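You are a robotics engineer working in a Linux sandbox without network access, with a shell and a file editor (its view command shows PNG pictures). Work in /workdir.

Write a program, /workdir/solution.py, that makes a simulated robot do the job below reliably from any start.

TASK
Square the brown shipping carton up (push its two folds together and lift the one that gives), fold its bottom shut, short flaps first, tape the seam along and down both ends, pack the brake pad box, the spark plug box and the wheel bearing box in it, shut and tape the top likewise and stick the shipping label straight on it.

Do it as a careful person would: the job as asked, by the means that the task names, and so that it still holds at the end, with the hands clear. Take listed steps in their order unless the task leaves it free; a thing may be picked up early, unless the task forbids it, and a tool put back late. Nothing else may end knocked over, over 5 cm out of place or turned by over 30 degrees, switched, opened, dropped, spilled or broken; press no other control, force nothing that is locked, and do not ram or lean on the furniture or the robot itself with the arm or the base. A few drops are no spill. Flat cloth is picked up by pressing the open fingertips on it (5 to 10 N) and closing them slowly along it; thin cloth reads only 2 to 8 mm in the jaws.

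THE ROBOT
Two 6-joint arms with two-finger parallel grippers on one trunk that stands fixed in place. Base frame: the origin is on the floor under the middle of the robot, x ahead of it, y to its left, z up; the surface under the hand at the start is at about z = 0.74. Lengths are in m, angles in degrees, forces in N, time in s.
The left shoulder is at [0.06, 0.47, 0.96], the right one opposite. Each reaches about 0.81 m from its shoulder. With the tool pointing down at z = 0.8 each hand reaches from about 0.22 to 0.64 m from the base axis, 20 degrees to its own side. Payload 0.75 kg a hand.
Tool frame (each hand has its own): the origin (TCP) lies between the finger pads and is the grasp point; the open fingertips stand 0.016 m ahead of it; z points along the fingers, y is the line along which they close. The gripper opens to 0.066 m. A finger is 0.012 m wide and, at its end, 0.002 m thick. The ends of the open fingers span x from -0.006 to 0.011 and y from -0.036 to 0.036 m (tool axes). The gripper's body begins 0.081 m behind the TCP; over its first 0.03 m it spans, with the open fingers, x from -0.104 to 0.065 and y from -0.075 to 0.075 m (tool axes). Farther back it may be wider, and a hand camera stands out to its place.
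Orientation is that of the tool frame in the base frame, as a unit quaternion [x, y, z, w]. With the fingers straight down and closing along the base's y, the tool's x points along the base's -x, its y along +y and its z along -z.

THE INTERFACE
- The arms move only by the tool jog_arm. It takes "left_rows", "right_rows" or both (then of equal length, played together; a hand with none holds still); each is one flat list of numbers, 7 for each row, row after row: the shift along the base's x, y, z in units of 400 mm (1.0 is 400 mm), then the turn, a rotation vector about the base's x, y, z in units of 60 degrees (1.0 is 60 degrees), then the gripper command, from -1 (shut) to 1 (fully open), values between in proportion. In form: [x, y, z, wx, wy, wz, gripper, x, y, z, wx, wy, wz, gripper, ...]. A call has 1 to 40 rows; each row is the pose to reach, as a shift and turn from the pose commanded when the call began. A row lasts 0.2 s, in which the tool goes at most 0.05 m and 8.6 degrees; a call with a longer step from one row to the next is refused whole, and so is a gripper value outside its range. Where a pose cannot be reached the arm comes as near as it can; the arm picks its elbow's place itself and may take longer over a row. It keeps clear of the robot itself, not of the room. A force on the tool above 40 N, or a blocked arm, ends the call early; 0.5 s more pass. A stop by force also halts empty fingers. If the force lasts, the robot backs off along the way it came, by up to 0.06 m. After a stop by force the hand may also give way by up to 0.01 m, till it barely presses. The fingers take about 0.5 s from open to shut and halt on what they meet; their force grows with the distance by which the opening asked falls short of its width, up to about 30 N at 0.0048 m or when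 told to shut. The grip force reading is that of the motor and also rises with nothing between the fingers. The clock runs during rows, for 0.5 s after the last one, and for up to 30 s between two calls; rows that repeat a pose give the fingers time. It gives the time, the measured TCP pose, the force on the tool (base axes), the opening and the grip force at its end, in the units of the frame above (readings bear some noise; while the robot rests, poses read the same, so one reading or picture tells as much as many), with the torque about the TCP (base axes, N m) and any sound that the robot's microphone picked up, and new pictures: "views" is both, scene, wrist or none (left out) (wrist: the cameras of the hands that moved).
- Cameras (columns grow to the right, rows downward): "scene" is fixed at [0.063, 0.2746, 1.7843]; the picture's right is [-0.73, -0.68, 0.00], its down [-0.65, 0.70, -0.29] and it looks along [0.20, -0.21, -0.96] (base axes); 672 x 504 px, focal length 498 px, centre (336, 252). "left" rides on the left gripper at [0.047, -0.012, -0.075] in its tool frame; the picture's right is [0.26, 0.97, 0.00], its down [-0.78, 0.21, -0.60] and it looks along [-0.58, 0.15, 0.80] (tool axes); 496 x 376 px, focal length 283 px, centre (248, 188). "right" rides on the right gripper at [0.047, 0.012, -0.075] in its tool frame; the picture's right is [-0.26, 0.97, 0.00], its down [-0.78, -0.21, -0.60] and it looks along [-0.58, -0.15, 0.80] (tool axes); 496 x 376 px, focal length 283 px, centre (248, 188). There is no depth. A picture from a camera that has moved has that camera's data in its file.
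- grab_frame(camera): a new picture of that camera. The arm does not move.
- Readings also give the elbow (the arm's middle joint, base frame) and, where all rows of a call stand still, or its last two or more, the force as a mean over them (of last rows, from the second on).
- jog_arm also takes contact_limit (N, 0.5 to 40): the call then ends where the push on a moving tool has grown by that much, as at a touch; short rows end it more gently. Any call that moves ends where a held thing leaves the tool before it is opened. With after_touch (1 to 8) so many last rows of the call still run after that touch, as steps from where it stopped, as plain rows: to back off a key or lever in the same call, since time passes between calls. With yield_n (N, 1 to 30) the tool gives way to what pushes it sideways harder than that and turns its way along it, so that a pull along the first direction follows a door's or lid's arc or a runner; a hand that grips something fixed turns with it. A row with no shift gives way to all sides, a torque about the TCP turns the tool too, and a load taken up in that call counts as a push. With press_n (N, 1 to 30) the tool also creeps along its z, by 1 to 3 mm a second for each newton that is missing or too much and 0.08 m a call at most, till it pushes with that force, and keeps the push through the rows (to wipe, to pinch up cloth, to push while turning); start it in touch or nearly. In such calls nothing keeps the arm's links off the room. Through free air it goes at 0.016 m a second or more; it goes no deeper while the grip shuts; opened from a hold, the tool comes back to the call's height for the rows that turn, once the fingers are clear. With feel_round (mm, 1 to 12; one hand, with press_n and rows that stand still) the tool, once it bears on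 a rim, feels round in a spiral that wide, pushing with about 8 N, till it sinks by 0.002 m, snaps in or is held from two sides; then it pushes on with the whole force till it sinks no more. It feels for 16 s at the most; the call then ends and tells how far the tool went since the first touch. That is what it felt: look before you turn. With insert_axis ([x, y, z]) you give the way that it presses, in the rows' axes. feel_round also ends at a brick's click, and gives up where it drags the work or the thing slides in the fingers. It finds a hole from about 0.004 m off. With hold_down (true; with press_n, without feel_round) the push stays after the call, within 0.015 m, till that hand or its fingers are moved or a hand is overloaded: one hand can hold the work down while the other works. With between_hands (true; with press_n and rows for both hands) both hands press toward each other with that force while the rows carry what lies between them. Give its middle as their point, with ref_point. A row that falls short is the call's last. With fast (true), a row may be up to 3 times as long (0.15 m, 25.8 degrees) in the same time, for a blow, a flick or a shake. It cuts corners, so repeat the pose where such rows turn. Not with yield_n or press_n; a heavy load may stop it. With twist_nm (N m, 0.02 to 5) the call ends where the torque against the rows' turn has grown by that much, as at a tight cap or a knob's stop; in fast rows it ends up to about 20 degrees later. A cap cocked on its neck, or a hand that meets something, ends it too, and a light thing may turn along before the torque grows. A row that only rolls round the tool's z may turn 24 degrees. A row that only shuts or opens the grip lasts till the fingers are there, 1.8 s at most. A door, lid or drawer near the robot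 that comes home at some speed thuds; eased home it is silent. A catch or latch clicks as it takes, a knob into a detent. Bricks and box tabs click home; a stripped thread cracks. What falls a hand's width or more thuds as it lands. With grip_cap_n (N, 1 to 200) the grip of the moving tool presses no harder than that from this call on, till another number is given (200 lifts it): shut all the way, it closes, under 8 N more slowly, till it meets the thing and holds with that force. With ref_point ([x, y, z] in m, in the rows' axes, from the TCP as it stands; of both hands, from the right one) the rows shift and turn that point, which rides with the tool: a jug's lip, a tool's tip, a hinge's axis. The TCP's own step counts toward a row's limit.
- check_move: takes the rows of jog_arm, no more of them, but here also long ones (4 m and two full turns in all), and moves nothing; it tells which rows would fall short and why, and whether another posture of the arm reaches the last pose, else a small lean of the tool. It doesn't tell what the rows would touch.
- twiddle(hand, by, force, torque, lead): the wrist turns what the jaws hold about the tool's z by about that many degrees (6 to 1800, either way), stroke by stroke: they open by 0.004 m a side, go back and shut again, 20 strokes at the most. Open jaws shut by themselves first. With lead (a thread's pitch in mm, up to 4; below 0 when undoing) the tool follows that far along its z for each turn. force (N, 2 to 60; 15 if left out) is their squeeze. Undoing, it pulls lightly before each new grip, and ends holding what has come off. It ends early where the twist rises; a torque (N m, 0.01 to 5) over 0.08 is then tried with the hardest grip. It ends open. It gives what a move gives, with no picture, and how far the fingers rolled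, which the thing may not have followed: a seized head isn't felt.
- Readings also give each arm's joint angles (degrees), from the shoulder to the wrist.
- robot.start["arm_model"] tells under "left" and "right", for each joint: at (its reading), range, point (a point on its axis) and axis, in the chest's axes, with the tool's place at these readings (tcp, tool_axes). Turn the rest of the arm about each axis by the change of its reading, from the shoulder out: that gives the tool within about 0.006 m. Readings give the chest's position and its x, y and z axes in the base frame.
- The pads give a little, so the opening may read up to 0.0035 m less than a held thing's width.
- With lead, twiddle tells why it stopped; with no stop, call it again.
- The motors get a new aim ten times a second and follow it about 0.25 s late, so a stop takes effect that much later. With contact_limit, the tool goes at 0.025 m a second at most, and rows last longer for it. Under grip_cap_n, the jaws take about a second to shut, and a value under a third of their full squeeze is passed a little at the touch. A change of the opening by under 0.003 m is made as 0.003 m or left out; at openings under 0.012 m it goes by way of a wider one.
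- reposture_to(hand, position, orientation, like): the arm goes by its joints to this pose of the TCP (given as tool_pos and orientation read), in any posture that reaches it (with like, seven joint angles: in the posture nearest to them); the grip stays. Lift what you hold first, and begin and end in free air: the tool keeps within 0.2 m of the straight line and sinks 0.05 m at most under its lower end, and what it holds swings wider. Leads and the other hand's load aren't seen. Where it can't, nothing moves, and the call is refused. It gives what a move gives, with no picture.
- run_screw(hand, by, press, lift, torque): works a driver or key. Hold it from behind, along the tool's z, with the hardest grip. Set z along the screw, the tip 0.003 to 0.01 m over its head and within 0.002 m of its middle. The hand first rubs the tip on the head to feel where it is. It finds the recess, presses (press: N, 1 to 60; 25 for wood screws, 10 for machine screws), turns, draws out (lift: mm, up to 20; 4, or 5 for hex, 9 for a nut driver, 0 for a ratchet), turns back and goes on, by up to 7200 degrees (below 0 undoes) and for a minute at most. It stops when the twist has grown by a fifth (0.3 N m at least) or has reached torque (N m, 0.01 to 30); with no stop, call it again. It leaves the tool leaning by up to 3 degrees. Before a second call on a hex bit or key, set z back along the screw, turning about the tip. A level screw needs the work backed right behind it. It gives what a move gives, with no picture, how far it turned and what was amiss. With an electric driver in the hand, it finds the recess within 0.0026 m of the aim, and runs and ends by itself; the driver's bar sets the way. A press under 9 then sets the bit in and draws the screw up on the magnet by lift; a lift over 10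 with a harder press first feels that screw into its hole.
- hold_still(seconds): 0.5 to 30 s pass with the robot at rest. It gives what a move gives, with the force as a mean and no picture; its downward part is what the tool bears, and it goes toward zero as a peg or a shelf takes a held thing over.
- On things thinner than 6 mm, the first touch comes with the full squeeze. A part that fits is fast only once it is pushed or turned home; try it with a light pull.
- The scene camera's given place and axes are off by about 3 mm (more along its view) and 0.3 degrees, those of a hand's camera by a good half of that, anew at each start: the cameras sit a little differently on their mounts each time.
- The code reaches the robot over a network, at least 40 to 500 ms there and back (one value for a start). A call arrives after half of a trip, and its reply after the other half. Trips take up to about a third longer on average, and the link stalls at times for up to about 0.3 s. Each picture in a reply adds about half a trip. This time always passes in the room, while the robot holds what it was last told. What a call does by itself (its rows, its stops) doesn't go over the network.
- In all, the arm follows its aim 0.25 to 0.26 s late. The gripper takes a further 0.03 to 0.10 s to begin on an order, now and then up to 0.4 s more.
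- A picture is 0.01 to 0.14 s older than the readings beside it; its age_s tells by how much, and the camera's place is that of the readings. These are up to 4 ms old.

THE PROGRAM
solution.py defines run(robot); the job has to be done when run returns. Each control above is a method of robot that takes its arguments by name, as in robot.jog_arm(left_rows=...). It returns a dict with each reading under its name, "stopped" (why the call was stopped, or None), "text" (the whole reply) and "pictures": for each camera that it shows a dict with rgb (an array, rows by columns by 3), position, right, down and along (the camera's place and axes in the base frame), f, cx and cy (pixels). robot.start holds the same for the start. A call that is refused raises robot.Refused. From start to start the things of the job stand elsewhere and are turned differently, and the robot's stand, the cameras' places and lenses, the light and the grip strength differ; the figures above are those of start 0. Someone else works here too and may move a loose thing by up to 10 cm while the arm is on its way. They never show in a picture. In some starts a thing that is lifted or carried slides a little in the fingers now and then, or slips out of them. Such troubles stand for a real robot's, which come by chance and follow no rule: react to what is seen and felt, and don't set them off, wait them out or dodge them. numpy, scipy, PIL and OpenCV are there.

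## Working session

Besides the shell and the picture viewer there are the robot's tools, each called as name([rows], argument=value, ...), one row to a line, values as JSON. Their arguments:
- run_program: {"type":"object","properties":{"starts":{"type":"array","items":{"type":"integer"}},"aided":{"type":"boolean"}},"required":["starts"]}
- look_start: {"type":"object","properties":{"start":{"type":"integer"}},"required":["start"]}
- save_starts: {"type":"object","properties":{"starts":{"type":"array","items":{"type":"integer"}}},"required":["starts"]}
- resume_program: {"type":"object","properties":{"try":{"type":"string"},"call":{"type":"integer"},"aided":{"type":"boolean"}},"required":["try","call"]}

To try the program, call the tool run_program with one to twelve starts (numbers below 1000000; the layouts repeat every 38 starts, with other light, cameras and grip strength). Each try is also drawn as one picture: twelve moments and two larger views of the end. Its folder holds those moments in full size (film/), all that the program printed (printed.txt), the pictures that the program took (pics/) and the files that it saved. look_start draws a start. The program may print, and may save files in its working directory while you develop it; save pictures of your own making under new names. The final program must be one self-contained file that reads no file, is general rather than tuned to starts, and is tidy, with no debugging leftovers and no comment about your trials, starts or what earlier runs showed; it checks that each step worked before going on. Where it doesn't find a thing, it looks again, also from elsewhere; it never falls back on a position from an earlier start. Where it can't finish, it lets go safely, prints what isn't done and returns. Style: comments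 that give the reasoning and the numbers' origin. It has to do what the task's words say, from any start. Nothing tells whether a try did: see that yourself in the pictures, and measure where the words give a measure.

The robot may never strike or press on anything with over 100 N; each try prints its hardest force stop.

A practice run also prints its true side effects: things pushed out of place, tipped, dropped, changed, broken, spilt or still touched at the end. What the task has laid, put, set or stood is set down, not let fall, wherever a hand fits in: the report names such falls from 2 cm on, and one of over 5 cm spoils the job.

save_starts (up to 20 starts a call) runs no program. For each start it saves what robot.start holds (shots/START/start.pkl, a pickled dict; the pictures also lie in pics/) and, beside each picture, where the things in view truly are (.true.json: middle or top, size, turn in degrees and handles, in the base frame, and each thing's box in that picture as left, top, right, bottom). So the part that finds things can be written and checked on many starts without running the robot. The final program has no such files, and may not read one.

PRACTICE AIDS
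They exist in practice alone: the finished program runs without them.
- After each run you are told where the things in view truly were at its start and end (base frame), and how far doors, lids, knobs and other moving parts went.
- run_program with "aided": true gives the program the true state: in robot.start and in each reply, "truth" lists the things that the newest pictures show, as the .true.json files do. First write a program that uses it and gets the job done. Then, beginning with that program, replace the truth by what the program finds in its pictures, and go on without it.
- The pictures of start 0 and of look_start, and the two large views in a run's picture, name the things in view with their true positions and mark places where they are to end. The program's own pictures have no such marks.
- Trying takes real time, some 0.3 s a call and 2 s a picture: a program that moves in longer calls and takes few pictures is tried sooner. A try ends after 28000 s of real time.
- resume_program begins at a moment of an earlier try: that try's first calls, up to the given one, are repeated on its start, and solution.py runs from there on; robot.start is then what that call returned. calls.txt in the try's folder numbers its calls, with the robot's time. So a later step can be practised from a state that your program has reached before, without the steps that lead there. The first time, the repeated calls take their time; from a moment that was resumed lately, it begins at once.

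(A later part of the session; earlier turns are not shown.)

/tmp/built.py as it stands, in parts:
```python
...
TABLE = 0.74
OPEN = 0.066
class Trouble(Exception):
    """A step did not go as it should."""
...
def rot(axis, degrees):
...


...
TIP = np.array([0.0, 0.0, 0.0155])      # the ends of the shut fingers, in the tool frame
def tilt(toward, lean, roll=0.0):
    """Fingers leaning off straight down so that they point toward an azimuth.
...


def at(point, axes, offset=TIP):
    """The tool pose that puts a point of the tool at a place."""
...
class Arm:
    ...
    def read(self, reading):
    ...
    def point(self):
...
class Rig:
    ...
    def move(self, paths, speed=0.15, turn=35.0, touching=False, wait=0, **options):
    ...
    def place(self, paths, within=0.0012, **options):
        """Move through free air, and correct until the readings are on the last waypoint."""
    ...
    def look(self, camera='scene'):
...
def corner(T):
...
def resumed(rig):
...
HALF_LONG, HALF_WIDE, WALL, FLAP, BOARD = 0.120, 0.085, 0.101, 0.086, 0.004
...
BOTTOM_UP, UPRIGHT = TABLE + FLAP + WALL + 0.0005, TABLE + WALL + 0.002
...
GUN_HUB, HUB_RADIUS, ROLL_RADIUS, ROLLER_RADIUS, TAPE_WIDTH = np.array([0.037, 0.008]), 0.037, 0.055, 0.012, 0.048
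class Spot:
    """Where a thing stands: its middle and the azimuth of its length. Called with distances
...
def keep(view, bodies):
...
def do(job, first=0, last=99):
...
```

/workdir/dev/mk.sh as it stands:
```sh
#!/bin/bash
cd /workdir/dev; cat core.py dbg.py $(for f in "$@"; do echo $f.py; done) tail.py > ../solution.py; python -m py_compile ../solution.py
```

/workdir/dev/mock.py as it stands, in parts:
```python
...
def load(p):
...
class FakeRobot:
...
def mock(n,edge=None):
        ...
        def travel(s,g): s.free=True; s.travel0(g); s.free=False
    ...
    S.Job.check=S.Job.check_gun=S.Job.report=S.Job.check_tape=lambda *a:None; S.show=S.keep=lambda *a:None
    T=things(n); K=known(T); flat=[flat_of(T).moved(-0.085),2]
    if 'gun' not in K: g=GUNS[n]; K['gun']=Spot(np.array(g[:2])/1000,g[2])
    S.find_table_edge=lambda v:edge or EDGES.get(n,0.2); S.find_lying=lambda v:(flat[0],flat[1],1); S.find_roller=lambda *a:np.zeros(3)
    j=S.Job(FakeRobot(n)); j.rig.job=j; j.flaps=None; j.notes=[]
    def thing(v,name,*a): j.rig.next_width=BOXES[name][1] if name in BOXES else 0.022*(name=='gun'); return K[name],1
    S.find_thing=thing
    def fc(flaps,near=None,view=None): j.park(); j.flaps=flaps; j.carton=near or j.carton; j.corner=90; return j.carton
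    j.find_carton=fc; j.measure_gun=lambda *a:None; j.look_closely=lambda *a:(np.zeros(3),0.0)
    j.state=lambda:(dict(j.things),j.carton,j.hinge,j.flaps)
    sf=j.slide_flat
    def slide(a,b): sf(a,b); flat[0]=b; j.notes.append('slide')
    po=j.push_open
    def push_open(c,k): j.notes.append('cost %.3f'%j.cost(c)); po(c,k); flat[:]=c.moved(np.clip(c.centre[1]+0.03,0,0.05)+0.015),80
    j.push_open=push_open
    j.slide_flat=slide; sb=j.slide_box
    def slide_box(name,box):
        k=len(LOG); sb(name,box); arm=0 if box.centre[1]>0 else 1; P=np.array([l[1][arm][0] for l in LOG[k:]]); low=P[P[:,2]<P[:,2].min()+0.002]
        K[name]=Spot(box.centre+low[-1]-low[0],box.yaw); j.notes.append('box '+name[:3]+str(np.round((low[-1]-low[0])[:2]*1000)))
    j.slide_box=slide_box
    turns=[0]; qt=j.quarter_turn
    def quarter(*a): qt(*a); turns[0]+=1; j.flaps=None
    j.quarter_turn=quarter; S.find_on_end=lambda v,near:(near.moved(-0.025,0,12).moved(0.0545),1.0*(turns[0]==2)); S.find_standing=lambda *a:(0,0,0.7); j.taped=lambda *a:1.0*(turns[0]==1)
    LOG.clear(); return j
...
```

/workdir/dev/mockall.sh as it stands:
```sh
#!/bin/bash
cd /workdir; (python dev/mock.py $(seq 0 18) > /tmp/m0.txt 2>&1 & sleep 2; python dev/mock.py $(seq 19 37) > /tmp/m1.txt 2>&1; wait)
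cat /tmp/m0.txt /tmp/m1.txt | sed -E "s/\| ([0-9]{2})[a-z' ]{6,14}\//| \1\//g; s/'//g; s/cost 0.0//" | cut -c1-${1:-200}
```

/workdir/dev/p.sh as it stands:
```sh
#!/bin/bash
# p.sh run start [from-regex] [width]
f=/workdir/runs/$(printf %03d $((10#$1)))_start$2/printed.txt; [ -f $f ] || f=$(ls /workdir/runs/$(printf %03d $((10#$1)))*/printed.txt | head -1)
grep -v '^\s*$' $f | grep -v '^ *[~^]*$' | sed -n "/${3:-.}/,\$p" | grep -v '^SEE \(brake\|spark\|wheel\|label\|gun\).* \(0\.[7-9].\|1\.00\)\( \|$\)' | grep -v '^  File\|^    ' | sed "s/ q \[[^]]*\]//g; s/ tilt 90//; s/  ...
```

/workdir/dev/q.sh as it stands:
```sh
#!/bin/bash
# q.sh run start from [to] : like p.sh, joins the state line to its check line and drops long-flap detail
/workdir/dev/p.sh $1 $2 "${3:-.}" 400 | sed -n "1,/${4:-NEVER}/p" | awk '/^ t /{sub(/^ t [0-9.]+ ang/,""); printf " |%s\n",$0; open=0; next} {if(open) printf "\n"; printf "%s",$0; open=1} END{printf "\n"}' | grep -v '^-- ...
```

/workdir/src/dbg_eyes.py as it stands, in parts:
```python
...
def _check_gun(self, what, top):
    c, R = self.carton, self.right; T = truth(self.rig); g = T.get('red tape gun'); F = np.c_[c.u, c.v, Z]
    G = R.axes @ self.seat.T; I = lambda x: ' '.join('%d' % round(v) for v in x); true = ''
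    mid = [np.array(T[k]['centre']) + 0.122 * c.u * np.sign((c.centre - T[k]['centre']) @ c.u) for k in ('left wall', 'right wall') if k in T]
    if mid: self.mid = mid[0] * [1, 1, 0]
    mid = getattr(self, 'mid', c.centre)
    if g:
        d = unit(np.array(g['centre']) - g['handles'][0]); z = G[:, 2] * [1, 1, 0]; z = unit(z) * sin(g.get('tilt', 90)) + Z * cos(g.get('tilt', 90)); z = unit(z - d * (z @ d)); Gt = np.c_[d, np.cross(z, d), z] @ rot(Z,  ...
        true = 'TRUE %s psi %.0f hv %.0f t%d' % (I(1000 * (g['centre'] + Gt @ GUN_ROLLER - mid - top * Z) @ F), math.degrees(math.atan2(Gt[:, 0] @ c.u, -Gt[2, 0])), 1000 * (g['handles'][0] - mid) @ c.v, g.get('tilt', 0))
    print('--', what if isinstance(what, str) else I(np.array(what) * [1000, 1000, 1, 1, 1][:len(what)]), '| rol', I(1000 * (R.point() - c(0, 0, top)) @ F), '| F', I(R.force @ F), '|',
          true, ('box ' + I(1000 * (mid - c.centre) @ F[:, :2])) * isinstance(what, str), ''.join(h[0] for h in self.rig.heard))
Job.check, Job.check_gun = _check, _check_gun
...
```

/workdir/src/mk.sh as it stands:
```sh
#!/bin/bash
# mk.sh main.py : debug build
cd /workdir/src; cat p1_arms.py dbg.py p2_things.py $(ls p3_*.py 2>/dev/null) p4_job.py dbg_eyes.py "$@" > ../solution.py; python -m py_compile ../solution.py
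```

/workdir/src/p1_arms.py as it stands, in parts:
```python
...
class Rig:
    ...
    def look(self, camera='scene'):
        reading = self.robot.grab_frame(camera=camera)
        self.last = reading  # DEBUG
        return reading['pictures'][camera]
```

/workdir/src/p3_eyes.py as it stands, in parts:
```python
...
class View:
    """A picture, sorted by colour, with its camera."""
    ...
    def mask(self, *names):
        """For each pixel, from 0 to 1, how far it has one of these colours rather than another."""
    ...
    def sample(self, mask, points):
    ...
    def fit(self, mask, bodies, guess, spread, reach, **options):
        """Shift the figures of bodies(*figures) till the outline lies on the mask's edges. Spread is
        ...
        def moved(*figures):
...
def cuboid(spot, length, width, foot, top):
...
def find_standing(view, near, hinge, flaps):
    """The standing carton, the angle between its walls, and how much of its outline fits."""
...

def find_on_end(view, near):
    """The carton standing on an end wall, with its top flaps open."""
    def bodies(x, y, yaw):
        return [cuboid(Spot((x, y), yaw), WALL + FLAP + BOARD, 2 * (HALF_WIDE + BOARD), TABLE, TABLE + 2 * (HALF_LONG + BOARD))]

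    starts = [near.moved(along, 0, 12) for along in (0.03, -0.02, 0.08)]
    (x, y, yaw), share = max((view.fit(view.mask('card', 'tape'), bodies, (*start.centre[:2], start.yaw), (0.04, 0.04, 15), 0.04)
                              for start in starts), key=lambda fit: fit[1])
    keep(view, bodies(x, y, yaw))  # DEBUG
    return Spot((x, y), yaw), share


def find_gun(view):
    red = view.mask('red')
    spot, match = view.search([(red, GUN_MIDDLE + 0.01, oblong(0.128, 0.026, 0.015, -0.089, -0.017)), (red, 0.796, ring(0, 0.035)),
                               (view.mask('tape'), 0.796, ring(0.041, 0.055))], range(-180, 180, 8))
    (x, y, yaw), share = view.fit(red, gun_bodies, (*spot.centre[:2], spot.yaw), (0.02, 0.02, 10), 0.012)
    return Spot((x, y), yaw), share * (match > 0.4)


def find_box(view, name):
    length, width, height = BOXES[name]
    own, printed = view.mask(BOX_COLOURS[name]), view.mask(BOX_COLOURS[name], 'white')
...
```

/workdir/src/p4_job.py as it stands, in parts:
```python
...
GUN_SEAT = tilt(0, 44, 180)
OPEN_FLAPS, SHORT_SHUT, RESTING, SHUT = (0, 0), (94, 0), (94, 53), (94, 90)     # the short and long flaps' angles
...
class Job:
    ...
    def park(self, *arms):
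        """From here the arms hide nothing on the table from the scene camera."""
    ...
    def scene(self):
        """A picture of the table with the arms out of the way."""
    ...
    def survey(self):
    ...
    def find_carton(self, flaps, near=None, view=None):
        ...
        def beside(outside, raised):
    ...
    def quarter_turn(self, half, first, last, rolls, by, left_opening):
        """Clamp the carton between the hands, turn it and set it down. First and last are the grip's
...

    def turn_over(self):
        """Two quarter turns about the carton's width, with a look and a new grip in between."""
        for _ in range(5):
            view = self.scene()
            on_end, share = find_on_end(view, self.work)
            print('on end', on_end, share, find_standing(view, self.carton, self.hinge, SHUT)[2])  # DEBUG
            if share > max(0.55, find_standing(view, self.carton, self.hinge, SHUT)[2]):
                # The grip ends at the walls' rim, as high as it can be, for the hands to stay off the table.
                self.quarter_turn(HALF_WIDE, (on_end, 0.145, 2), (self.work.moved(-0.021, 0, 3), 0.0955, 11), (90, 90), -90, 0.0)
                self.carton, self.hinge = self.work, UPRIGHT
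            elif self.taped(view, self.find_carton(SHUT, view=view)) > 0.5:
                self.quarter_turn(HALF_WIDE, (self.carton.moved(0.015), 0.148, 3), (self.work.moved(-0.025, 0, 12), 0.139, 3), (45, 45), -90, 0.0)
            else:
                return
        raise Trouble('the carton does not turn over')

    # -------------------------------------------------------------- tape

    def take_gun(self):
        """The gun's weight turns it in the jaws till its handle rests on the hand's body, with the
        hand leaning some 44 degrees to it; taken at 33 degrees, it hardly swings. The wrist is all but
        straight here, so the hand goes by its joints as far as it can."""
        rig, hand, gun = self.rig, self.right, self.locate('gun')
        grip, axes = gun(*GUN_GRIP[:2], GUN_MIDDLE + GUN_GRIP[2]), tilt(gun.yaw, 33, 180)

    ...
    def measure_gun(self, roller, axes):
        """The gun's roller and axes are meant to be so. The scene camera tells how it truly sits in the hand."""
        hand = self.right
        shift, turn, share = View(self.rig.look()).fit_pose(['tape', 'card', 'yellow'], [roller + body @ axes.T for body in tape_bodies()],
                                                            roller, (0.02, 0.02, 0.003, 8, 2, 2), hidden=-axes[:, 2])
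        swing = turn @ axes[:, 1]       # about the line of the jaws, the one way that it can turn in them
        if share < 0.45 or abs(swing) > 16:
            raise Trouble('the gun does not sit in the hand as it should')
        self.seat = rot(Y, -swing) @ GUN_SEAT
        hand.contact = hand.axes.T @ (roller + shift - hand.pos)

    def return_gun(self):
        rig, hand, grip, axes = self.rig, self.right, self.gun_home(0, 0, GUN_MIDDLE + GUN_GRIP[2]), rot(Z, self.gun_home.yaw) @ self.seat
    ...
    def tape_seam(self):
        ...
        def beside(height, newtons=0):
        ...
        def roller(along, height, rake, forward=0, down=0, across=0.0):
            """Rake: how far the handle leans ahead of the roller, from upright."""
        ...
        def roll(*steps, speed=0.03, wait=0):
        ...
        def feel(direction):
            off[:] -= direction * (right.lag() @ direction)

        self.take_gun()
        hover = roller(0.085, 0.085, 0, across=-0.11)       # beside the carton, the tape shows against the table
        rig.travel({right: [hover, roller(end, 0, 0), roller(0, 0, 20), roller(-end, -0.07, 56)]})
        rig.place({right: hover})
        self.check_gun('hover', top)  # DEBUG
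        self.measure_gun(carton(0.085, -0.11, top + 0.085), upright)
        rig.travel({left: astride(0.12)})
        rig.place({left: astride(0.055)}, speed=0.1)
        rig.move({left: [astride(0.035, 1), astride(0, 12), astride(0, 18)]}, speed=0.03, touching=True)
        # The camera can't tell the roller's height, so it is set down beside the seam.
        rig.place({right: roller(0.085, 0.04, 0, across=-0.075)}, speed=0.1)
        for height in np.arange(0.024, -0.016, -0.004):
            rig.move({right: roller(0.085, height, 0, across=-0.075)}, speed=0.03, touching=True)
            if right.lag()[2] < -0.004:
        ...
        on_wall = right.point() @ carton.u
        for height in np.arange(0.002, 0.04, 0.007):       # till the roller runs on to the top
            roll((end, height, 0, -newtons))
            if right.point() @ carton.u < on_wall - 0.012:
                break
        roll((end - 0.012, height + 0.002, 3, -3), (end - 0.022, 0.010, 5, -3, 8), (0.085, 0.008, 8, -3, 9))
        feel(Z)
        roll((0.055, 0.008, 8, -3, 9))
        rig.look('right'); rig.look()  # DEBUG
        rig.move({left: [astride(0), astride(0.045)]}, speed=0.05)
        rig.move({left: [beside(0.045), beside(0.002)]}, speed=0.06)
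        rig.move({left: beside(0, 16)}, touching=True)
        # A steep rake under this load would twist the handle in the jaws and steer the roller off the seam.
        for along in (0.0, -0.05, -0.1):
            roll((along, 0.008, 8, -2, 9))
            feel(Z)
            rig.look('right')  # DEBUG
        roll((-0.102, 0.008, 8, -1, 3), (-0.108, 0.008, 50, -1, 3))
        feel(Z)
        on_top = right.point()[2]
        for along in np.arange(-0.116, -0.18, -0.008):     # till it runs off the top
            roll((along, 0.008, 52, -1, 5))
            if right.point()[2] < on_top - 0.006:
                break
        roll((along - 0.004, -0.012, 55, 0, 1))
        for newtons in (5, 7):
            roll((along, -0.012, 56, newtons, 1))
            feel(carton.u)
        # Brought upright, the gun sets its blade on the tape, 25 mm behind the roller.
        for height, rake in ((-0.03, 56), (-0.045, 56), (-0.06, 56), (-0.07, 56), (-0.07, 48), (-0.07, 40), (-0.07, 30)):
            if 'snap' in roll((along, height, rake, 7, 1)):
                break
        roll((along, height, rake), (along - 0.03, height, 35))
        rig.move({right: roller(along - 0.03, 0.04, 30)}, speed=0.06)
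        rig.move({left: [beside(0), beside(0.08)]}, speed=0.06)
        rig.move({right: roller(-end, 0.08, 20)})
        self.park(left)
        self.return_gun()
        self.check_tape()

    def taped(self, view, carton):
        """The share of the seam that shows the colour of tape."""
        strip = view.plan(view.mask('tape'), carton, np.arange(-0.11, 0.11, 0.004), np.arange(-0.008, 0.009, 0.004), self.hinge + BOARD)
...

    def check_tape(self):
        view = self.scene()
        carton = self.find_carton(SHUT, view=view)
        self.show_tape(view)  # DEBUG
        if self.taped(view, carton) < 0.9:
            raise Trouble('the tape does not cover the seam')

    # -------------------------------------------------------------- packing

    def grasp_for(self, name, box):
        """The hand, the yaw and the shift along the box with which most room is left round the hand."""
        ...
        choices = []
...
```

```bash
cd /workdir/runs/084_start14; ls | tr '\n' ' '; ls pics | grep png | tr '\n' ' ' | cut -c1-900; R=$(ls pics/*right.png | tail -3 | head -2); F=$(ls fit*.jpg | tail -7 | head -6); python ../../dev/mont.py -c 4 -s 0.62 $R $F
```

```text
calls.txt film film.png fit01.jpg fit02.jpg fit03.jpg fit04.jpg fit05.jpg fit06.jpg fit07.jpg fit08.jpg fit09.jpg fit10.jpg pics printed.txt solution.py truths.pkl 157_scene.png 158_scene.png 159_scene.png 163_right.png 180_scene.png 181_scene.png 193_scene.png 199_scene.png 201_scene.png 203_scene.png 205_scene.png 207_scene.png 209_scene.png 211_scene.png 213_scene.png 214_right.png 215_scene.png 220_scene.png 221_right.png 223_scene.png 224_right.png 226_scene.png 227_right.png 229_scene.png 231_scene.png 233_scene.png 235_scene.png 237_scene.png 239_scene.png 241_scene.png 243_scene.png 245_scene.png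 247_scene.png 249_scene.png 251_scene.png 253_scene.png 255_scene.png 257_scene.png 259_scene.png 261_scene.png 263_scene.png 265_scene.png 267_scene.png 286_scene.png 287_scene.png 295_scene.png 297_scene.png 299_scene.png 303_scene.png 304_scene.png 
(1228, 466)
```

View /tmp/m.png

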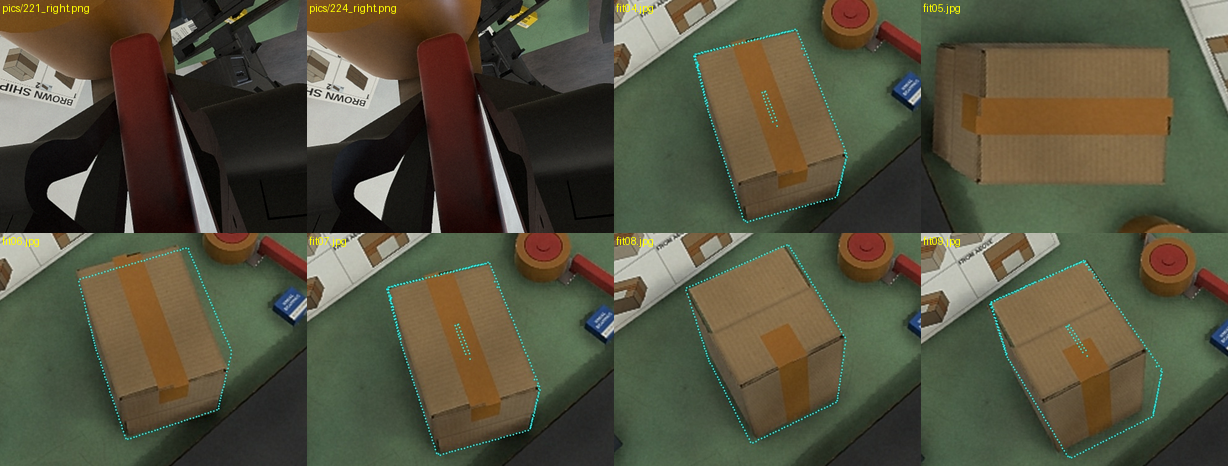

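```bash
cd /workdir
python - <<'E'
p='src/p3_eyes.py'; s=open(p).read()
a=s.index("def find_on_end("); b=s.index("def find_gun(")
s=s[:a]+'''def find_on_end(view, near):
    """The carton standing on an end wall, with its open top facing away from the robot."""
    def bodies(x, y, yaw, shear, flaps):
        spot = Spot((x, y), yaw)
        body = cuboid(spot.moved(flaps / 2), WALL + FLAP + BOARD + flaps, 2 * (HALF_WIDE + BOARD), TABLE, TABLE + 2 * (HALF_LONG + BOARD))
        return [body + shear * np.outer(body[:, 2] - TABLE - HALF_LONG, spot.v)]

    starts = [near.moved(along, 0, 12) for along in (0.03, -0.02, 0.08)]
    figures, share = max((view.fit(view.mask('card', 'tape'), bodies, (*start.centre[:2], start.yaw, 0, 0), (0.04, 0.04, 15, 0.05, 0.004), 0.04)
                          for start in starts), key=lambda fit: fit[1])
    keep(view, bodies(*figures)); print('on end', np.round(figures, 3), share)  # DEBUG
    return Spot(figures[:2], figures[2]), share


def taped(view, start, end, across):
    """The share of a narrow band between two points that shows the colour of tape."""
    band = np.linspace(start, end, 50)[:, None] + np.outer(np.linspace(-0.008, 0.008, 5), across)
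    print('strip', np.mean(view.sample(view.mask('tape'), band) > 0.5))  # DEBUG
    return np.mean(view.sample(view.mask('tape'), band) > 0.5)


'''+s[b:]
open(p,'w').write(s)
p='src/p4_job.py'; s=open(p).read()
a=s.index("    def turn_over("); b=s.index("    # -------------------------------------------------------------- tape")
s=s[:a]+'''    def turn_over(self):
        """Two quarter turns about the carton's width, with a look and a new grip in between.
        Where the taped seam is tells how far the carton has got."""
        for _ in range(5):
            view = self.scene()
            on_end, end_fit = find_on_end(view, self.work)
            flat, _, flat_fit = find_standing(view, self.work, BOTTOM_UP, SHUT)
            face = -(WALL + FLAP + BOARD) / 2
            end_fit *= taped(view, on_end(face, 0, TABLE + 0.02), on_end(face, 0, TABLE + 0.23), on_end.v)
            flat_fit *= taped(view, flat(-0.11, 0, BOTTOM_UP + BOARD), flat(0.11, 0, BOTTOM_UP + BOARD), flat.v)
            print('fits', end_fit, flat_fit)  # DEBUG
            if max(end_fit, flat_fit) < 0.35:
                self.hinge = UPRIGHT
                self.find_carton(OPEN_FLAPS, self.work, view)
                return
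            if flat_fit > end_fit:
                self.quarter_turn(HALF_WIDE, (flat.moved(0.015), 0.148, 3), (self.work.moved(-0.025, 0, 12), 0.139, 3), (45, 45), -90, 0.0)
            else:       # this grip ends at the walls' rim, as high as it can be, for the hands to stay off the table
                self.quarter_turn(HALF_WIDE, (on_end, 0.145, 2), (self.work.moved(-0.021, 0, 3), 0.0955, 11), (90, 90), -90, 0.0)
        raise Trouble('the carton does not turn over')

'''+s[b:]
a=s.index("    def taped(self"); b=s.index("    # -------------------------------------------------------------- packing")
s=s[:a]+'''    def check_tape(self):
        view, top = self.scene(), self.hinge + BOARD
        carton, wall = self.find_carton(SHUT, view=view), -HALF_LONG - BOARD
        self.show_tape(view)  # DEBUG
        if taped(view, carton(-0.11, 0, top), carton(0.11, 0, top), carton.v) < 0.9:
            raise Trouble('the tape does not cover the seam')
        if taped(view, carton(wall, 0, top - 0.005), carton(wall, 0, top - 0.05), carton.v) < 0.5:
            raise Trouble('the tape does not reach down the near end')

'''+s[b:]
a=s.index("        roll((-0.102, 0.008, 8, -1, 3)"); b=s.index("        rig.move({left: [beside(0), beside(0.08)]}")
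s=s[:a]+'''        # The tape spans the corner by itself, so the roller goes round it clear of the carton.
        roll((-0.11, 0.016, 10), (-0.135, 0.018, 35), (-0.165, 0.012, 56))
        rig.place({right: roller(-0.165, -0.022, 56)}, within=0.003, speed=0.04)
        self.check_gun('round', top)  # DEBUG
        for newtons in (5, 7):
            roll((-0.16, -0.022, 56, newtons))
            feel(carton.u)
        # Brought upright, the gun sets its blade on the tape, 25 mm behind the roller.
        for height, rake in ((-0.035, 56), (-0.048, 56), (-0.06, 56), (-0.06, 48), (-0.06, 40), (-0.06, 30)):
            if 'snap' in roll((-0.16, height, rake, 7)):
                break
        roll((-0.16, height, rake), (-0.19, height, 35))
        roll((-0.19, 0.04, 30), speed=0.06)
'''+s[b:]
s=s.replace("        rig.look('right'); rig.look()  # DEBUG\n","").replace("            rig.look('right')  # DEBUG\n","")
open(p,'w').write(s)
p='dev/mock.py'; s=open(p).read()
s=s.replace("S.find_standing=lambda *a:(0,0,0.7); j.taped=lambda *a:1.0*(turns[0]==1)","S.find_standing=lambda v,near,*a:(near,90,0.7*(turns[0]==1)); S.taped=lambda *a:1.0")
open(p,'w').write(s)
E
cat > /tmp/t1.py <<'E'
import sys; sys.path.insert(0,'/workdir/dev')
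from mock import *
S.keep=lambda *a:None
w=Spot((0.35,0.005),-21)
for f in ('084_start14/pics/287','084_start14/pics/303'):
    view=View(load('/workdir/runs/'+f+'_scene.png'))
    on_end, end_fit = find_on_end(view, w); flat,_,ff=find_standing(view,w,BOTTOM_UP,SHUT); face=-0.0955
    print(end_fit*taped(view, on_end(face, 0, TABLE + 0.02), on_end(face, 0, TABLE + 0.23), on_end.v), ff*taped(view, flat(-0.11, 0, BOTTOM_UP + BOARD), flat(0.11, 0, BOTTOM_UP + BOARD), flat.v))
    taped(view, flat(-0.124, 0, BOTTOM_UP - 0.001), flat(-0.124, 0, BOTTOM_UP - 0.046), flat.v)
E
python /tmp/t1.py; cat > /tmp/main.py <<'E'
@guarded
def run(robot):
    j = Job(robot); resumed(j.rig); j.survey(); j.carton = j.work
    do(j, 4, 10)
E
src/mk.sh /tmp/main.py
```

```text
on end [  0.349   0.001 -25.322   0.057   0.014] 0.659217877094972
strip 0.5
strip 1.0
0.329608938547486 0.8481375358166189
strip 1.0
on end [  0.404   0.003 -12.783   0.045  -0.006] 0.9883040935672515
strip 1.0
strip 0.404
0.9883040935672515 0.22672238805970152
strip 0.256
```

```bash
cd /workdir; sed -i 's/if max(end_fit, flat_fit) < 0.35/if max(end_fit, flat_fit) < 0.4/' src/p4_job.py; sed -i 's/do(j, 4, 10)/do(j, 4, 14)/' /tmp/main.py; src/mk.sh /tmp/main.py
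```

```text
(no output)
```

resume_program(try="081_start7", call=123, aided=true)

```text
start 7: the program ran to its end; ended at 539 s after 94 calls; force stops 0; side effects: none; picture: runs/085_start7/film.png
truly, at the start (base frame, m): brown shipping carton middle [0.458, 0.055, 0.742], turned -90.0 degrees; brake pad box middle [0.442, 0.303, 0.755], turned 40.0 degrees; brown shipping carton inside top [0.413, 0.055, 0.828], turned -90.0 degrees; spark plug box middle [0.332, 0.224, 0.752], turned 38.0 degrees; wheel bearing box middle [0.323, -0.34, 0.752], turned -84.0 degrees; shipping label middle [0.543, 0.305, 0.815], turned -90.0 degrees; brown shipping carton back bottom flap middle [0.364, -0.115, 0.752], turned to 0.0 degrees (shut 90.0, open 0.0); brown shipping carton back wall middle [0.458, -0.115, 0.752], turned to 178.0 degrees (shut 90.0, open 0.0); brown shipping carton front bottom flap middle [0.364, 0.055, 0.742], turned to 0.0 degrees (shut 90.0, open 0.0); brown shipping carton left bottom flap middle [0.368, 0.09, 0.749], turned to 0.0 degrees (shut 90.0, open 0.0); brown shipping carton left wall middle [0.458, 0.09, 0.749], turned to 2.0 degrees (shut 90.0, open 0.0); brown shipping carton back top flap middle [0.552, -0.115, 0.752], turned to 0.0 degrees (shut 90.0, open 0.0); label feeder middle [0.569, 0.305, 0.777], turned -90.0 degrees; brown shipping carton left top flap middle [0.548, 0.09, 0.749], turned to 0.0 degrees (shut 90.0, open 0.0); brown shipping carton front top flap middle [0.552, 0.055, 0.742], turned to 0.0 degrees (shut 90.0, open 0.0); red tape gun middle [0.482, -0.381, 0.769], turned 10.0 degrees
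truly, at the end (base frame, m): brown shipping carton middle [0.318, -0.085, 0.876], turned -22.0 degrees; brake pad box middle [0.442, 0.303, 0.755], turned 40.0 degrees; brown shipping carton inside top [0.35, -0.004, 0.921], turned -22.0 degrees; spark plug box middle [0.332, 0.224, 0.752], turned 38.0 degrees; wheel bearing box middle [0.323, -0.34, 0.752], turned -84.0 degrees; shipping label middle [0.543, 0.305, 0.815], turned -90.0 degrees
truly, parts that move: brown shipping carton back bottom flap turns from 90 (shut) to 0 (open) degrees: 0 at the start, -1.8 to 90.3 on the way, 90.3 at the end; brown shipping carton back wall turns from 90 (shut) to 0 (open) degrees: 178 at the start, 45 to 178 on the way, 92.3 at the end; brown shipping carton front bottom flap turns from 90 (shut) to 0 (open) degrees: 0 at the start, -3.3 to 89.9 on the way, 89.8 at the end; brown shipping carton left bottom flap turns from 90 (shut) to 0 (open) degrees: 0 at the start, 0 to 156.1 on the way, 95.3 at the end; brown shipping carton left wall turns from 90 (shut) to 0 (open) degrees: 2 at the start, 2 to 135 on the way, 87.7 at the end; brown shipping carton back top flap turns from 90 (shut) to 0 (open) degrees: 0 at the start, -0.3 to 1 on the way, 0.5 at the end; brown shipping carton left top flap turns from 90 (shut) to 0 (open) degrees: 0 at the start, 0 to 0 on the way, -0 at the end; brown shipping carton front top flap turns from 90 (shut) to 0 (open) degrees: 0 at the start, 0 to 3.6 on the way, 2 at the end
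```

```bash
cd /workdir; W=130 dev/q.sh 085 7 "hover"; cd runs/085_start7; python ../../dev/mont.py -c 2 -s 0.8 $(ls fit*.jpg | tail -2)
```

```text
-- hover | rol 85 -111 85 | F 3 2 -4 | TRUE 79 -107 94 psi -1 hv -136 t97 box 5 4 
close [-3. 4. 0.] [9.5 2.6 2.9] .63
-- touch -7 | rol 86 -72 5 | F 4 7 3 | TRUE 77 -73 9 psi -2 hv -72 t90 box 10 4 
-- 136 -49 0 -3 | rol 142 2 -55 | F 11 12 0 | TRUE 137 -1 -51 psi -0 hv 3 t89 
-- 136 -47 0 -5 | rol 132 3 -51 | F 0 -8 -9 | TRUE 137 0 -50 psi 3 hv 5 t88 r
-- 136 -8 0 -6 | rol 128 5 -6 | F -3 -12 -10 | TRUE 137 2 -5 psi 4 hv 5 t89 r
-- 136 2 0 -6 | rol 122 12 3 | F 2 -3 -7 | TRUE 134 7 3 psi 5 hv 7 t90 r
-- 136 9 0 -6 | rol 99 23 9 | F 0 -2 -8 | TRUE 89 18 12 psi -3 hv 14 t91 
-- 85 8 8 -3 9 | rol 71 9 9 | F 4 7 10 | TRUE 60 1 10 psi 5 hv 7 t89 r
-- 55 8 8 -3 9 | rol 40 8 9 | F 4 6 6 | TRUE 28 4 10 psi 4 hv 7 t89 r
-- 0 8 8 -2 9 | rol -8 4 10 | F 3 7 8 | TRUE -22 -1 9 psi 4 hv 9 t87 rr
-- -50 8 8 -2 9 | rol -58 3 10 | F 2 3 5 | TRUE -70 -3 9 psi 5 hv 9 t87 r
-- -100 8 8 -2 9 | rol -115 -1 0 | F 0 -1 -3 | TRUE -130 -9 0 psi 4 hv 12 t85 r
-- -165 12 56 | rol -165 2 11 | F 9 -10 -7 | TRUE -168 -16 -1 psi 53 hv 11 t84 
-- round | rol -166 3 -27 | F -7 8 -3 | TRUE -169 -18 -40 psi 53 hv 11 t83 box 10 0 
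-- -160 -22 56 5 | rol -133 2 -29 | F -6 8 -6 | TRUE -136 -19 -43 psi 53 hv 20 t83 
-- -160 -22 56 7 | rol -117 2 -30 | F -11 11 -3 | TRUE -137 -25 -58 psi 46 hv 16 t85 
-- -160 -35 56 7 | rol -113 2 -39 | F -14 10 -2 | TRUE -139 -35 -67 psi 45 hv 14 t87 s
-- -190 -35 35 | rol -144 2 -42 | F -6 10 -3 | TRUE -177 -32 -59 psi 26 hv 12 t84 
-- -190 40 30 | rol -144 -1 32 | F 3 -7 -9 | TRUE -178 -32 20 psi 21 hv 10 t84 
SEE carton (.3480,-.0071,-21.5) .83 corner 86.9
strip 1
strip .092
Traceback (most recent call last):
<run_path>.Trouble: the tape does not reach down the near end
(792, 300)
```

View /tmp/m.png

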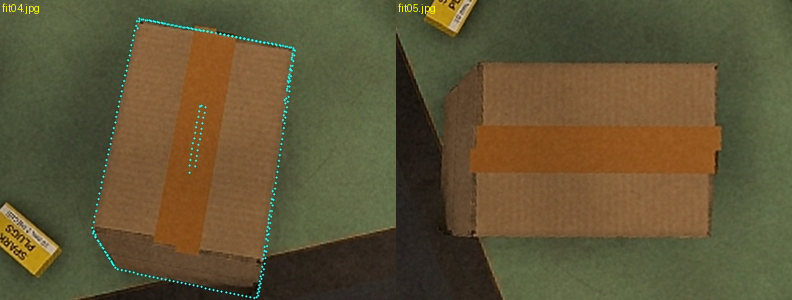

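```bash
cd /workdir
python - <<'E'
p='src/p4_job.py'; s=open(p).read()
a=s.index("        # A steep rake under this load"); b=s.index("        rig.move({left: [beside(0), beside(0.08)]}")
s=s[:a]+'''        # A steep rake under this load twists the handle in the jaws and steers the roller off the seam,
        # so the rake that the near wall needs comes as late as it can.
        for along in (0.0, -0.06):
            roll((along, 0.008, 8, -2, 9))
            feel(Z)
        roll((-0.095, 0.008, 50, -1, 9))
        on_top = right.point()[2]
        for along in np.arange(-0.103, -0.17, -0.008):     # till it runs off the top
            roll((along, 0.008, 50, -1, 9))
            if right.point()[2] < on_top - 0.01:
                break
        feel(carton.u)
        off += 0.012 * carton.v     # the wall's push shifts the gun in the jaws, by about this much to the right
        roll((along, -0.012, 56, 1))
        for newtons in (5, 5, 6):
            roll((along, -0.012, 56, newtons))
            feel(carton.u)
        # Brought upright, the gun sets its blade on the tape, 25 mm behind the roller.
        for height, rake in ((-0.024, 56), (-0.036, 56), (-0.048, 56), (-0.058, 56), (-0.058, 48), (-0.058, 40), (-0.058, 30)):
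            if 'snap' in roll((along, height, rake, 6)):
                break
        roll((along, height, rake), (along - 0.03, height, 35))
        roll((along - 0.03, 0.04, 30), speed=0.06)
'''+s[b:]
s=s.replace('''        """The gun's roller and axes are meant to be so. The scene camera tells how it truly sits in the hand."""''','''        """The gun's roller and axes are meant to be so. The scene camera tells how it truly sits in the
        hand, and by how much it is askew: the roller runs the way that it points."""''')
s=s.replace("(0.02, 0.02, 0.003, 8, 2, 2), hidden","(0.02, 0.02, 0.003, 8, 2, 4), hidden")
s=s.replace('''        self.seat = rot(Y, -swing) @ GUN_SEAT
        hand.contact = hand.axes.T @ (roller + shift - hand.pos)
''','''        self.seat = rot(Y, -swing) @ GUN_SEAT
        hand.contact = hand.axes.T @ (roller + shift - hand.pos)
        return turn[2]
''')
s=s.replace("        self.measure_gun(carton(0.085, -0.11, top + 0.085), upright)","        upright = rot(Z, -self.measure_gun(carton(0.085, -0.11, top + 0.085), upright)) @ upright")
open(p,'w').write(s)
p='src/dbg_eyes.py'; s=open(p).read()
s=s.replace("""''.join(h[0] for h in self.rig.heard))""","""'w%.1f' % (1000 * R.width), ''.join(h[0] for h in self.rig.heard))""")
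open(p,'w').write(s)
p='dev/mock.py'; s=open(p).read()
s=s.replace("j.measure_gun=lambda *a:None","j.measure_gun=lambda *a:0")
open(p,'w').write(s)
E
src/mk.sh /tmp/main.py; python - <<'E'
import pickle,glob,numpy as np
P=np.array([np.r_[pickle.load(open(f,'rb'))['pictures']['scene']['position'],pickle.load(open(f,'rb'))['pictures']['scene']['f']] for f in glob.glob('/workdir/shots/*/start.pkl')]); print(len(P),P.min(0),P.max(0)); print(np.sort(P[:,0]).round(2))
E
```

```text
38 [-2.1700e-01 -3.5350e-01  1.7399e+00  3.7030e+02] [2.8050e-01 3.7690e-01 2.1699e+00 6.9240e+02]
[-0.22 -0.15 -0.08 -0.05 -0.01 -0.01  0.    0.    0.01  0.04  0.04  0.05
  0.05  0.06  0.06  0.06  0.07  0.07  0.09  0.12  0.13  0.15  0.15  0.15
  0.16  0.17  0.17  0.17  0.17  0.17  0.18  0.18  0.21  0.22  0.22  0.23
  0.27  0.28]
```

resume_program(try="081_start7", call=123, aided=true)

```text
start 7: the program ran to its end; ended at 572 s after 128 calls; force stops 0; side effects: none; picture: runs/086_start7/film.png
truly, at the start (base frame, m): brown shipping carton middle [0.458, 0.055, 0.742], turned -90.0 degrees; brake pad box middle [0.442, 0.303, 0.755], turned 40.0 degrees; brown shipping carton inside top [0.413, 0.055, 0.828], turned -90.0 degrees; spark plug box middle [0.332, 0.224, 0.752], turned 38.0 degrees; wheel bearing box middle [0.323, -0.34, 0.752], turned -84.0 degrees; shipping label middle [0.543, 0.305, 0.815], turned -90.0 degrees; brown shipping carton back bottom flap middle [0.364, -0.115, 0.752], turned to 0.0 degrees (shut 90.0, open 0.0); brown shipping carton back wall middle [0.458, -0.115, 0.752], turned to 178.0 degrees (shut 90.0, open 0.0); brown shipping carton front bottom flap middle [0.364, 0.055, 0.742], turned to 0.0 degrees (shut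 90.0, open 0.0); brown shipping carton left bottom flap middle [0.368, 0.09, 0.749], turned to 0.0 degrees (shut 90.0, open 0.0); brown shipping carton left wall middle [0.458, 0.09, 0.749], turned to 2.0 degrees (shut 90.0, open 0.0); brown shipping carton back top flap middle [0.552, -0.115, 0.752], turned to 0.0 degrees (shut 90.0, open 0.0); label feeder middle [0.569, 0.305, 0.777], turned -90.0 degrees; brown shipping carton left top flap middle [0.548, 0.09, 0.749], turned to 0.0 degrees (shut 90.0, open 0.0); brown shipping carton front top flap middle [0.552, 0.055, 0.742], turned to 0.0 degrees (shut 90.0, open 0.0); red tape gun middle [0.482, -0.381, 0.769], turned 10.0 degrees
truly, at the end (base frame, m): brown shipping carton middle [0.317, -0.081, 0.876], turned -22.0 degrees; brake pad box middle [0.442, 0.303, 0.755], turned 40.0 degrees; brown shipping carton inside top [0.349, -0.001, 0.921], turned -22.0 degrees; spark plug box middle [0.332, 0.224, 0.752], turned 38.0 degrees; wheel bearing box middle [0.323, -0.34, 0.752], turned -84.0 degrees; shipping label middle [0.543, 0.305, 0.815], turned -90.0 degrees
truly, parts that move: brown shipping carton back bottom flap turns from 90 (shut) to 0 (open) degrees: 0 at the start, 0 to 90.3 on the way, 90.3 at the end; brown shipping carton back wall turns from 90 (shut) to 0 (open) degrees: 178 at the start, 92.2 to 178 on the way, 92.2 at the end; brown shipping carton front bottom flap turns from 90 (shut) to 0 (open) degrees: 0 at the start, 0 to 90.2 on the way, 90.1 at the end; brown shipping carton left bottom flap turns from 90 (shut) to 0 (open) degrees: 0 at the start, 0 to 95.3 on the way, 95.3 at the end; brown shipping carton left wall turns from 90 (shut) to 0 (open) degrees: 2 at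 the start, 2 to 87.8 on the way, 87.8 at the end; brown shipping carton back top flap turns from 90 (shut) to 0 (open) degrees: 0 at the start, 0 to 0 on the way, 0 at the end; brown shipping carton left top flap turns from 90 (shut) to 0 (open) degrees: 0 at the start, 0 to 0 on the way, -0 at the end; brown shipping carton front top flap turns from 90 (shut) to 0 (open) degrees: 0 at the start, 0 to 0 on the way, 0 at the end
```

```bash
cd /workdir; W=130 dev/q.sh 086 7 "hover"
```

```text
-- hover | rol 85 -110 84 | F 4 5 -2 | TRUE 75 -139 95 psi -2 hv -124 t86 box 5 4 w21.8 
close [-18. -27. 0.] [-1.2 7.4 1.7] .62
-- touch -15 | rol 84 -68 -3 | F 3 5 6 | TRUE 80 -67 9 psi -3 hv -71 t90 box 9 4 w21.9 
-- 136 -49 0 -3 | rol 136 2 -62 | F 9 9 -3 | TRUE 137 15 -55 psi -1 hv -5 t95 w21.9 
-- 136 -47 0 -5 | rol 130 3 -59 | F 5 3 -6 | TRUE 139 17 -54 psi 1 hv -4 t95 w22.1 
-- 136 -44 0 -6 | rol 123 4 -58 | F 6 0 -7 | TRUE 140 17 -55 psi 3 hv -1 t94 w22.8 
-- 136 -40 0 -8 | rol 115 7 -52 | F 4 -1 -9 | TRUE 140 18 -50 psi 5 hv 2 t94 w23.6 
-- 136 -34 0 -9 | rol 113 7 -45 | F 4 -2 -9 | TRUE 141 19 -43 psi 6 hv 3 t93 w23.8 
the tape does not take hold
-- 136 -8 0 -8 | rol 112 8 -23 | F 2 -5 -7 | TRUE 142 16 -20 psi 6 hv 4 t91 w23.8 r
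-- 136 2 0 -8 | rol 112 8 -11 | F 1 -7 -9 | TRUE 141 14 -9 psi 7 hv 5 t91 w23.8 
-- 136 9 0 -8 | rol 104 13 4 | F 0 -6 -5 | TRUE 130 20 7 psi 5 hv 8 t91 w23.8 r
-- 136 16 0 -8 | rol 80 16 10 | F -4 -8 -8 | TRUE 81 16 14 psi -4 hv 12 t91 w21.9 
-- 85 8 8 -3 9 | rol 73 8 5 | F 4 6 10 | TRUE 69 -2 9 psi 5 hv 1 t89 w21.8 rr
-- 55 8 8 -3 9 | rol 40 4 6 | F 3 7 6 | TRUE 36 -5 9 psi 5 hv 4 t88 w21.8 r
-- 0 8 8 -2 9 | rol -9 2 6 | F 2 6 6 | TRUE -17 -8 10 psi 5 hv 2 t87 w21.8 r
-- -60 8 8 -2 9 | rol -69 1 7 | F 2 6 5 | TRUE -77 -11 10 psi 5 hv 1 t87 w21.8 rr
-- -95 8 50 -1 9 | rol -99 -1 5 | F 5 -5 0 | TRUE -85 -26 12 psi 54 hv 8 t83 w23.1 rr
-- -103 8 50 -1 9 | rol -107 -2 5 | F 5 -7 1 | TRUE -92 -26 12 psi 54 hv 8 t82 w23.1 
-- -111 8 50 -1 9 | rol -115 -2 4 | F 5 -6 0 | TRUE -99 -29 14 psi 55 hv 10 t81 w23.1 
-- -119 8 50 -1 9 | rol -124 -2 3 | F 6 -6 -1 | TRUE -110 -33 12 psi 54 hv 10 t79 w23.1 
-- -127 8 50 -1 9 | rol -132 -2 2 | F 5 -7 -2 | TRUE -118 -37 14 psi 54 hv 13 t78 w23.1 
-- -135 8 50 -1 9 | rol -148 -7 -10 | F 6 -8 -5 | TRUE -159 -39 -22 psi 43 hv 7 t82 w21.9 
-- -135 -12 56 1 | rol -145 11 -5 | F 6 -9 -5 | TRUE -152 -20 -18 psi 50 hv 22 t84 w21.9 
-- -135 -12 56 5 | rol -129 14 -1 | F 3 -7 -4 | TRUE -138 -17 -17 psi 51 hv 28 t84 w21.9 
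-- -135 -12 56 5 | rol -120 14 -11 | F -10 10 -3 | TRUE -138 -21 -33 psi 47 hv 26 t85 w22.6 
-- -135 -12 56 6 | rol -115 14 -10 | F -12 10 -3 | TRUE -138 -25 -35 psi 45 hv 25 t86 w23.1 s
-- -135 -24 56 6 | rol -115 15 -17 | F -12 8 -2 | TRUE -140 -27 -43 psi 45 hv 25 t86 w23.1 
-- -135 -36 56 6 | rol -114 16 -25 | F -7 1 2 | TRUE -140 -27 -51 psi 45 hv 24 t87 w23.1 
-- -135 -48 56 6 | rol -114 16 -36 | F -8 2 0 | TRUE -139 -30 -62 psi 45 hv 23 t87 w23.1 
-- -135 -58 56 6 | rol -114 16 -46 | F -7 1 1 | TRUE -140 -30 -72 psi 44 hv 24 t87 w23.3 
-- -135 -58 48 6 | rol -117 17 -48 | F -12 8 -2 | TRUE -149 -35 -69 psi 37 hv 23 t85 w23.3 
-- -135 -58 40 6 | rol -118 18 -45 | F -12 7 0 | TRUE -155 -35 -61 psi 28 hv 22 t84 w23.3 
-- -135 -58 30 6 | rol -116 20 -39 | F -10 7 2 | TRUE -159 -31 -49 psi 17 hv 21 t83 w23.3 
-- -165 -58 35 | rol -147 12 -51 | F 4 -7 -5 | TRUE -175 -24 -64 psi 25 hv 17 t85 w22.4 
-- -165 40 30 | rol -144 13 42 | F 1 -6 -8 | TRUE -172 -16 32 psi 21 hv 19 t84 w22.4 
SEE carton (.3470,-.0034,-21.9) .81 corner 87.1
strip .964
strip 0
Traceback (most recent call last):
<run_path>.Trouble: the tape does not reach down the near end
```

```bash
cd /workdir
grep -n "" runs/086_start7/calls.txt | sed -n 124,175p | awk '{printf "%s %s %s; ", $1,$2,$4}' | sed 's/[0-9]*://g; s/jog_arm/j/g; s/grab_frame/G/g'
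```

```text
124 324.8 j; 125 325.2 G; 126 327.4 G; 127 328.3 G; 128 337.3 j; 129 342.8 j; 130 343.1 G; 131 345.6 j; 132 346.7 j; 133 347.9 j; 134 349.1 j; 135 351.0 j; 136 353.3 j; 137 355.5 j; 138 364.6 j; 139 365.7 j; 140 372.3 j; 141 375.0 j; 142 376.3 j; 143 377.5 j; 144 377.9 G; 145 378.5 G; 146 387.0 j; 147 388.7 j; 148 389.8 j; 149 390.9 j; 150 392.1 j; 151 395.6 j; 152 397.3 j; 153 398.4 j; 154 399.9 j; 155 401.1 j; 156 402.2 j; 157 403.4 j; 158 404.5 j; 159 405.6 j; 160 406.7 j; 161 407.9 j; 162 409.1 j; 163 409.5 G; 164 412.0 j; 165 413.7 j; 166 415.2 j; 167 416.4 j; 168 417.5 j; 169 420.0 j; 170 420.4 G; 171 422.1 j; 172 422.5 G; 173 424.2 j; 174 424.6 G; 175 426.3 j; 
```

```bash
cd /workdir; cat > /tmp/main.py <<'E'
@guarded
def run(robot):
    j = Job(robot); resumed(j.rig); j.survey(); j.carton = j.work; self = j
    carton, rig, left, right = self.find_carton(RESTING), self.rig, self.left, self.right
    top, end = self.hinge + BOARD, HALF_LONG + BOARD + ROLLER_RADIUS
    upright = np.c_[-Z, carton.u, -carton.v]; DATA = []
    def astride(height, newtons=0):
        return (*at(carton(-0.03 - height / 2, 0, top + height), tilt(carton.yaw, 38), TIP + 0.004 * X), OPEN, -newtons * Z)
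    def roller(along, height, rake, forward=0, down=0, across=0.0):
        return (*at(carton(along, across, top + height), upright @ rot(Z, rake) @ self.seat, right.contact), None, forward * carton.u - down * Z)
    def snap(w, cams=('left', 'right')):
        self.check_gun(w, top)
        DATA.append(dict(what=w, truth=SHOTS[-1][3], right=(right.pos, right.axes), left=(left.pos, left.axes), carton=(carton.centre, carton.yaw), top=top, pics={c: rig.look(c) for c in cams}))
    self.take_gun()
    hover = roller(0.085, 0.085, 0, across=-0.11)
    rig.travel({right: [hover, roller(end, 0, 0), roller(0, 0, 20), roller(-end, -0.07, 56)]})
    rig.travel({left: astride(0.12)})
    rig.place({left: astride(0.055)}, speed=0.1)
    rig.move({left: [astride(0.035, 1), astride(0, 12), astride(0, 18)]}, speed=0.03, touching=True)
    rig.place({right: roller(0.11, 0.04, 0)}); snap('above')
    rig.place({right: roller(0.17, 0.03, 0)}); snap('beyond')
    rig.place({right: roller(0.17, -0.045, 0)}); snap('low')
    rig.place({right: roller(0.17, 0.04, 0)})
    rig.place({right: roller(0.085, 0.04, 8, across=-0.05)})
    for k, across in enumerate((-0.05, -0.07, -0.085, -0.06, -0.03, -0.015)):
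        rig.move({right: roller(0.085, 0.0, 8, 0, 6, across)}, speed=0.03, touching=True); snap('p%d' % k, ('right',))
    rig.move({right: roller(0.085, 0.05, 8, 0, 0, -0.015)}, speed=0.03); snap('up')
    rig.move({left: [astride(0), astride(0.045), astride(0.1)]}, speed=0.05); self.park(left)
    rig.place({right: roller(-0.1, 0.09, 8)}); snap('near8', ('right',))
    rig.place({right: roller(-0.16, 0.07, 56)}); snap('near56', ('right',))
    pickle.dump(DATA, open('data.pkl', 'wb'))
E
src/mk.sh /tmp/main.py
```

```text
(no output)
```

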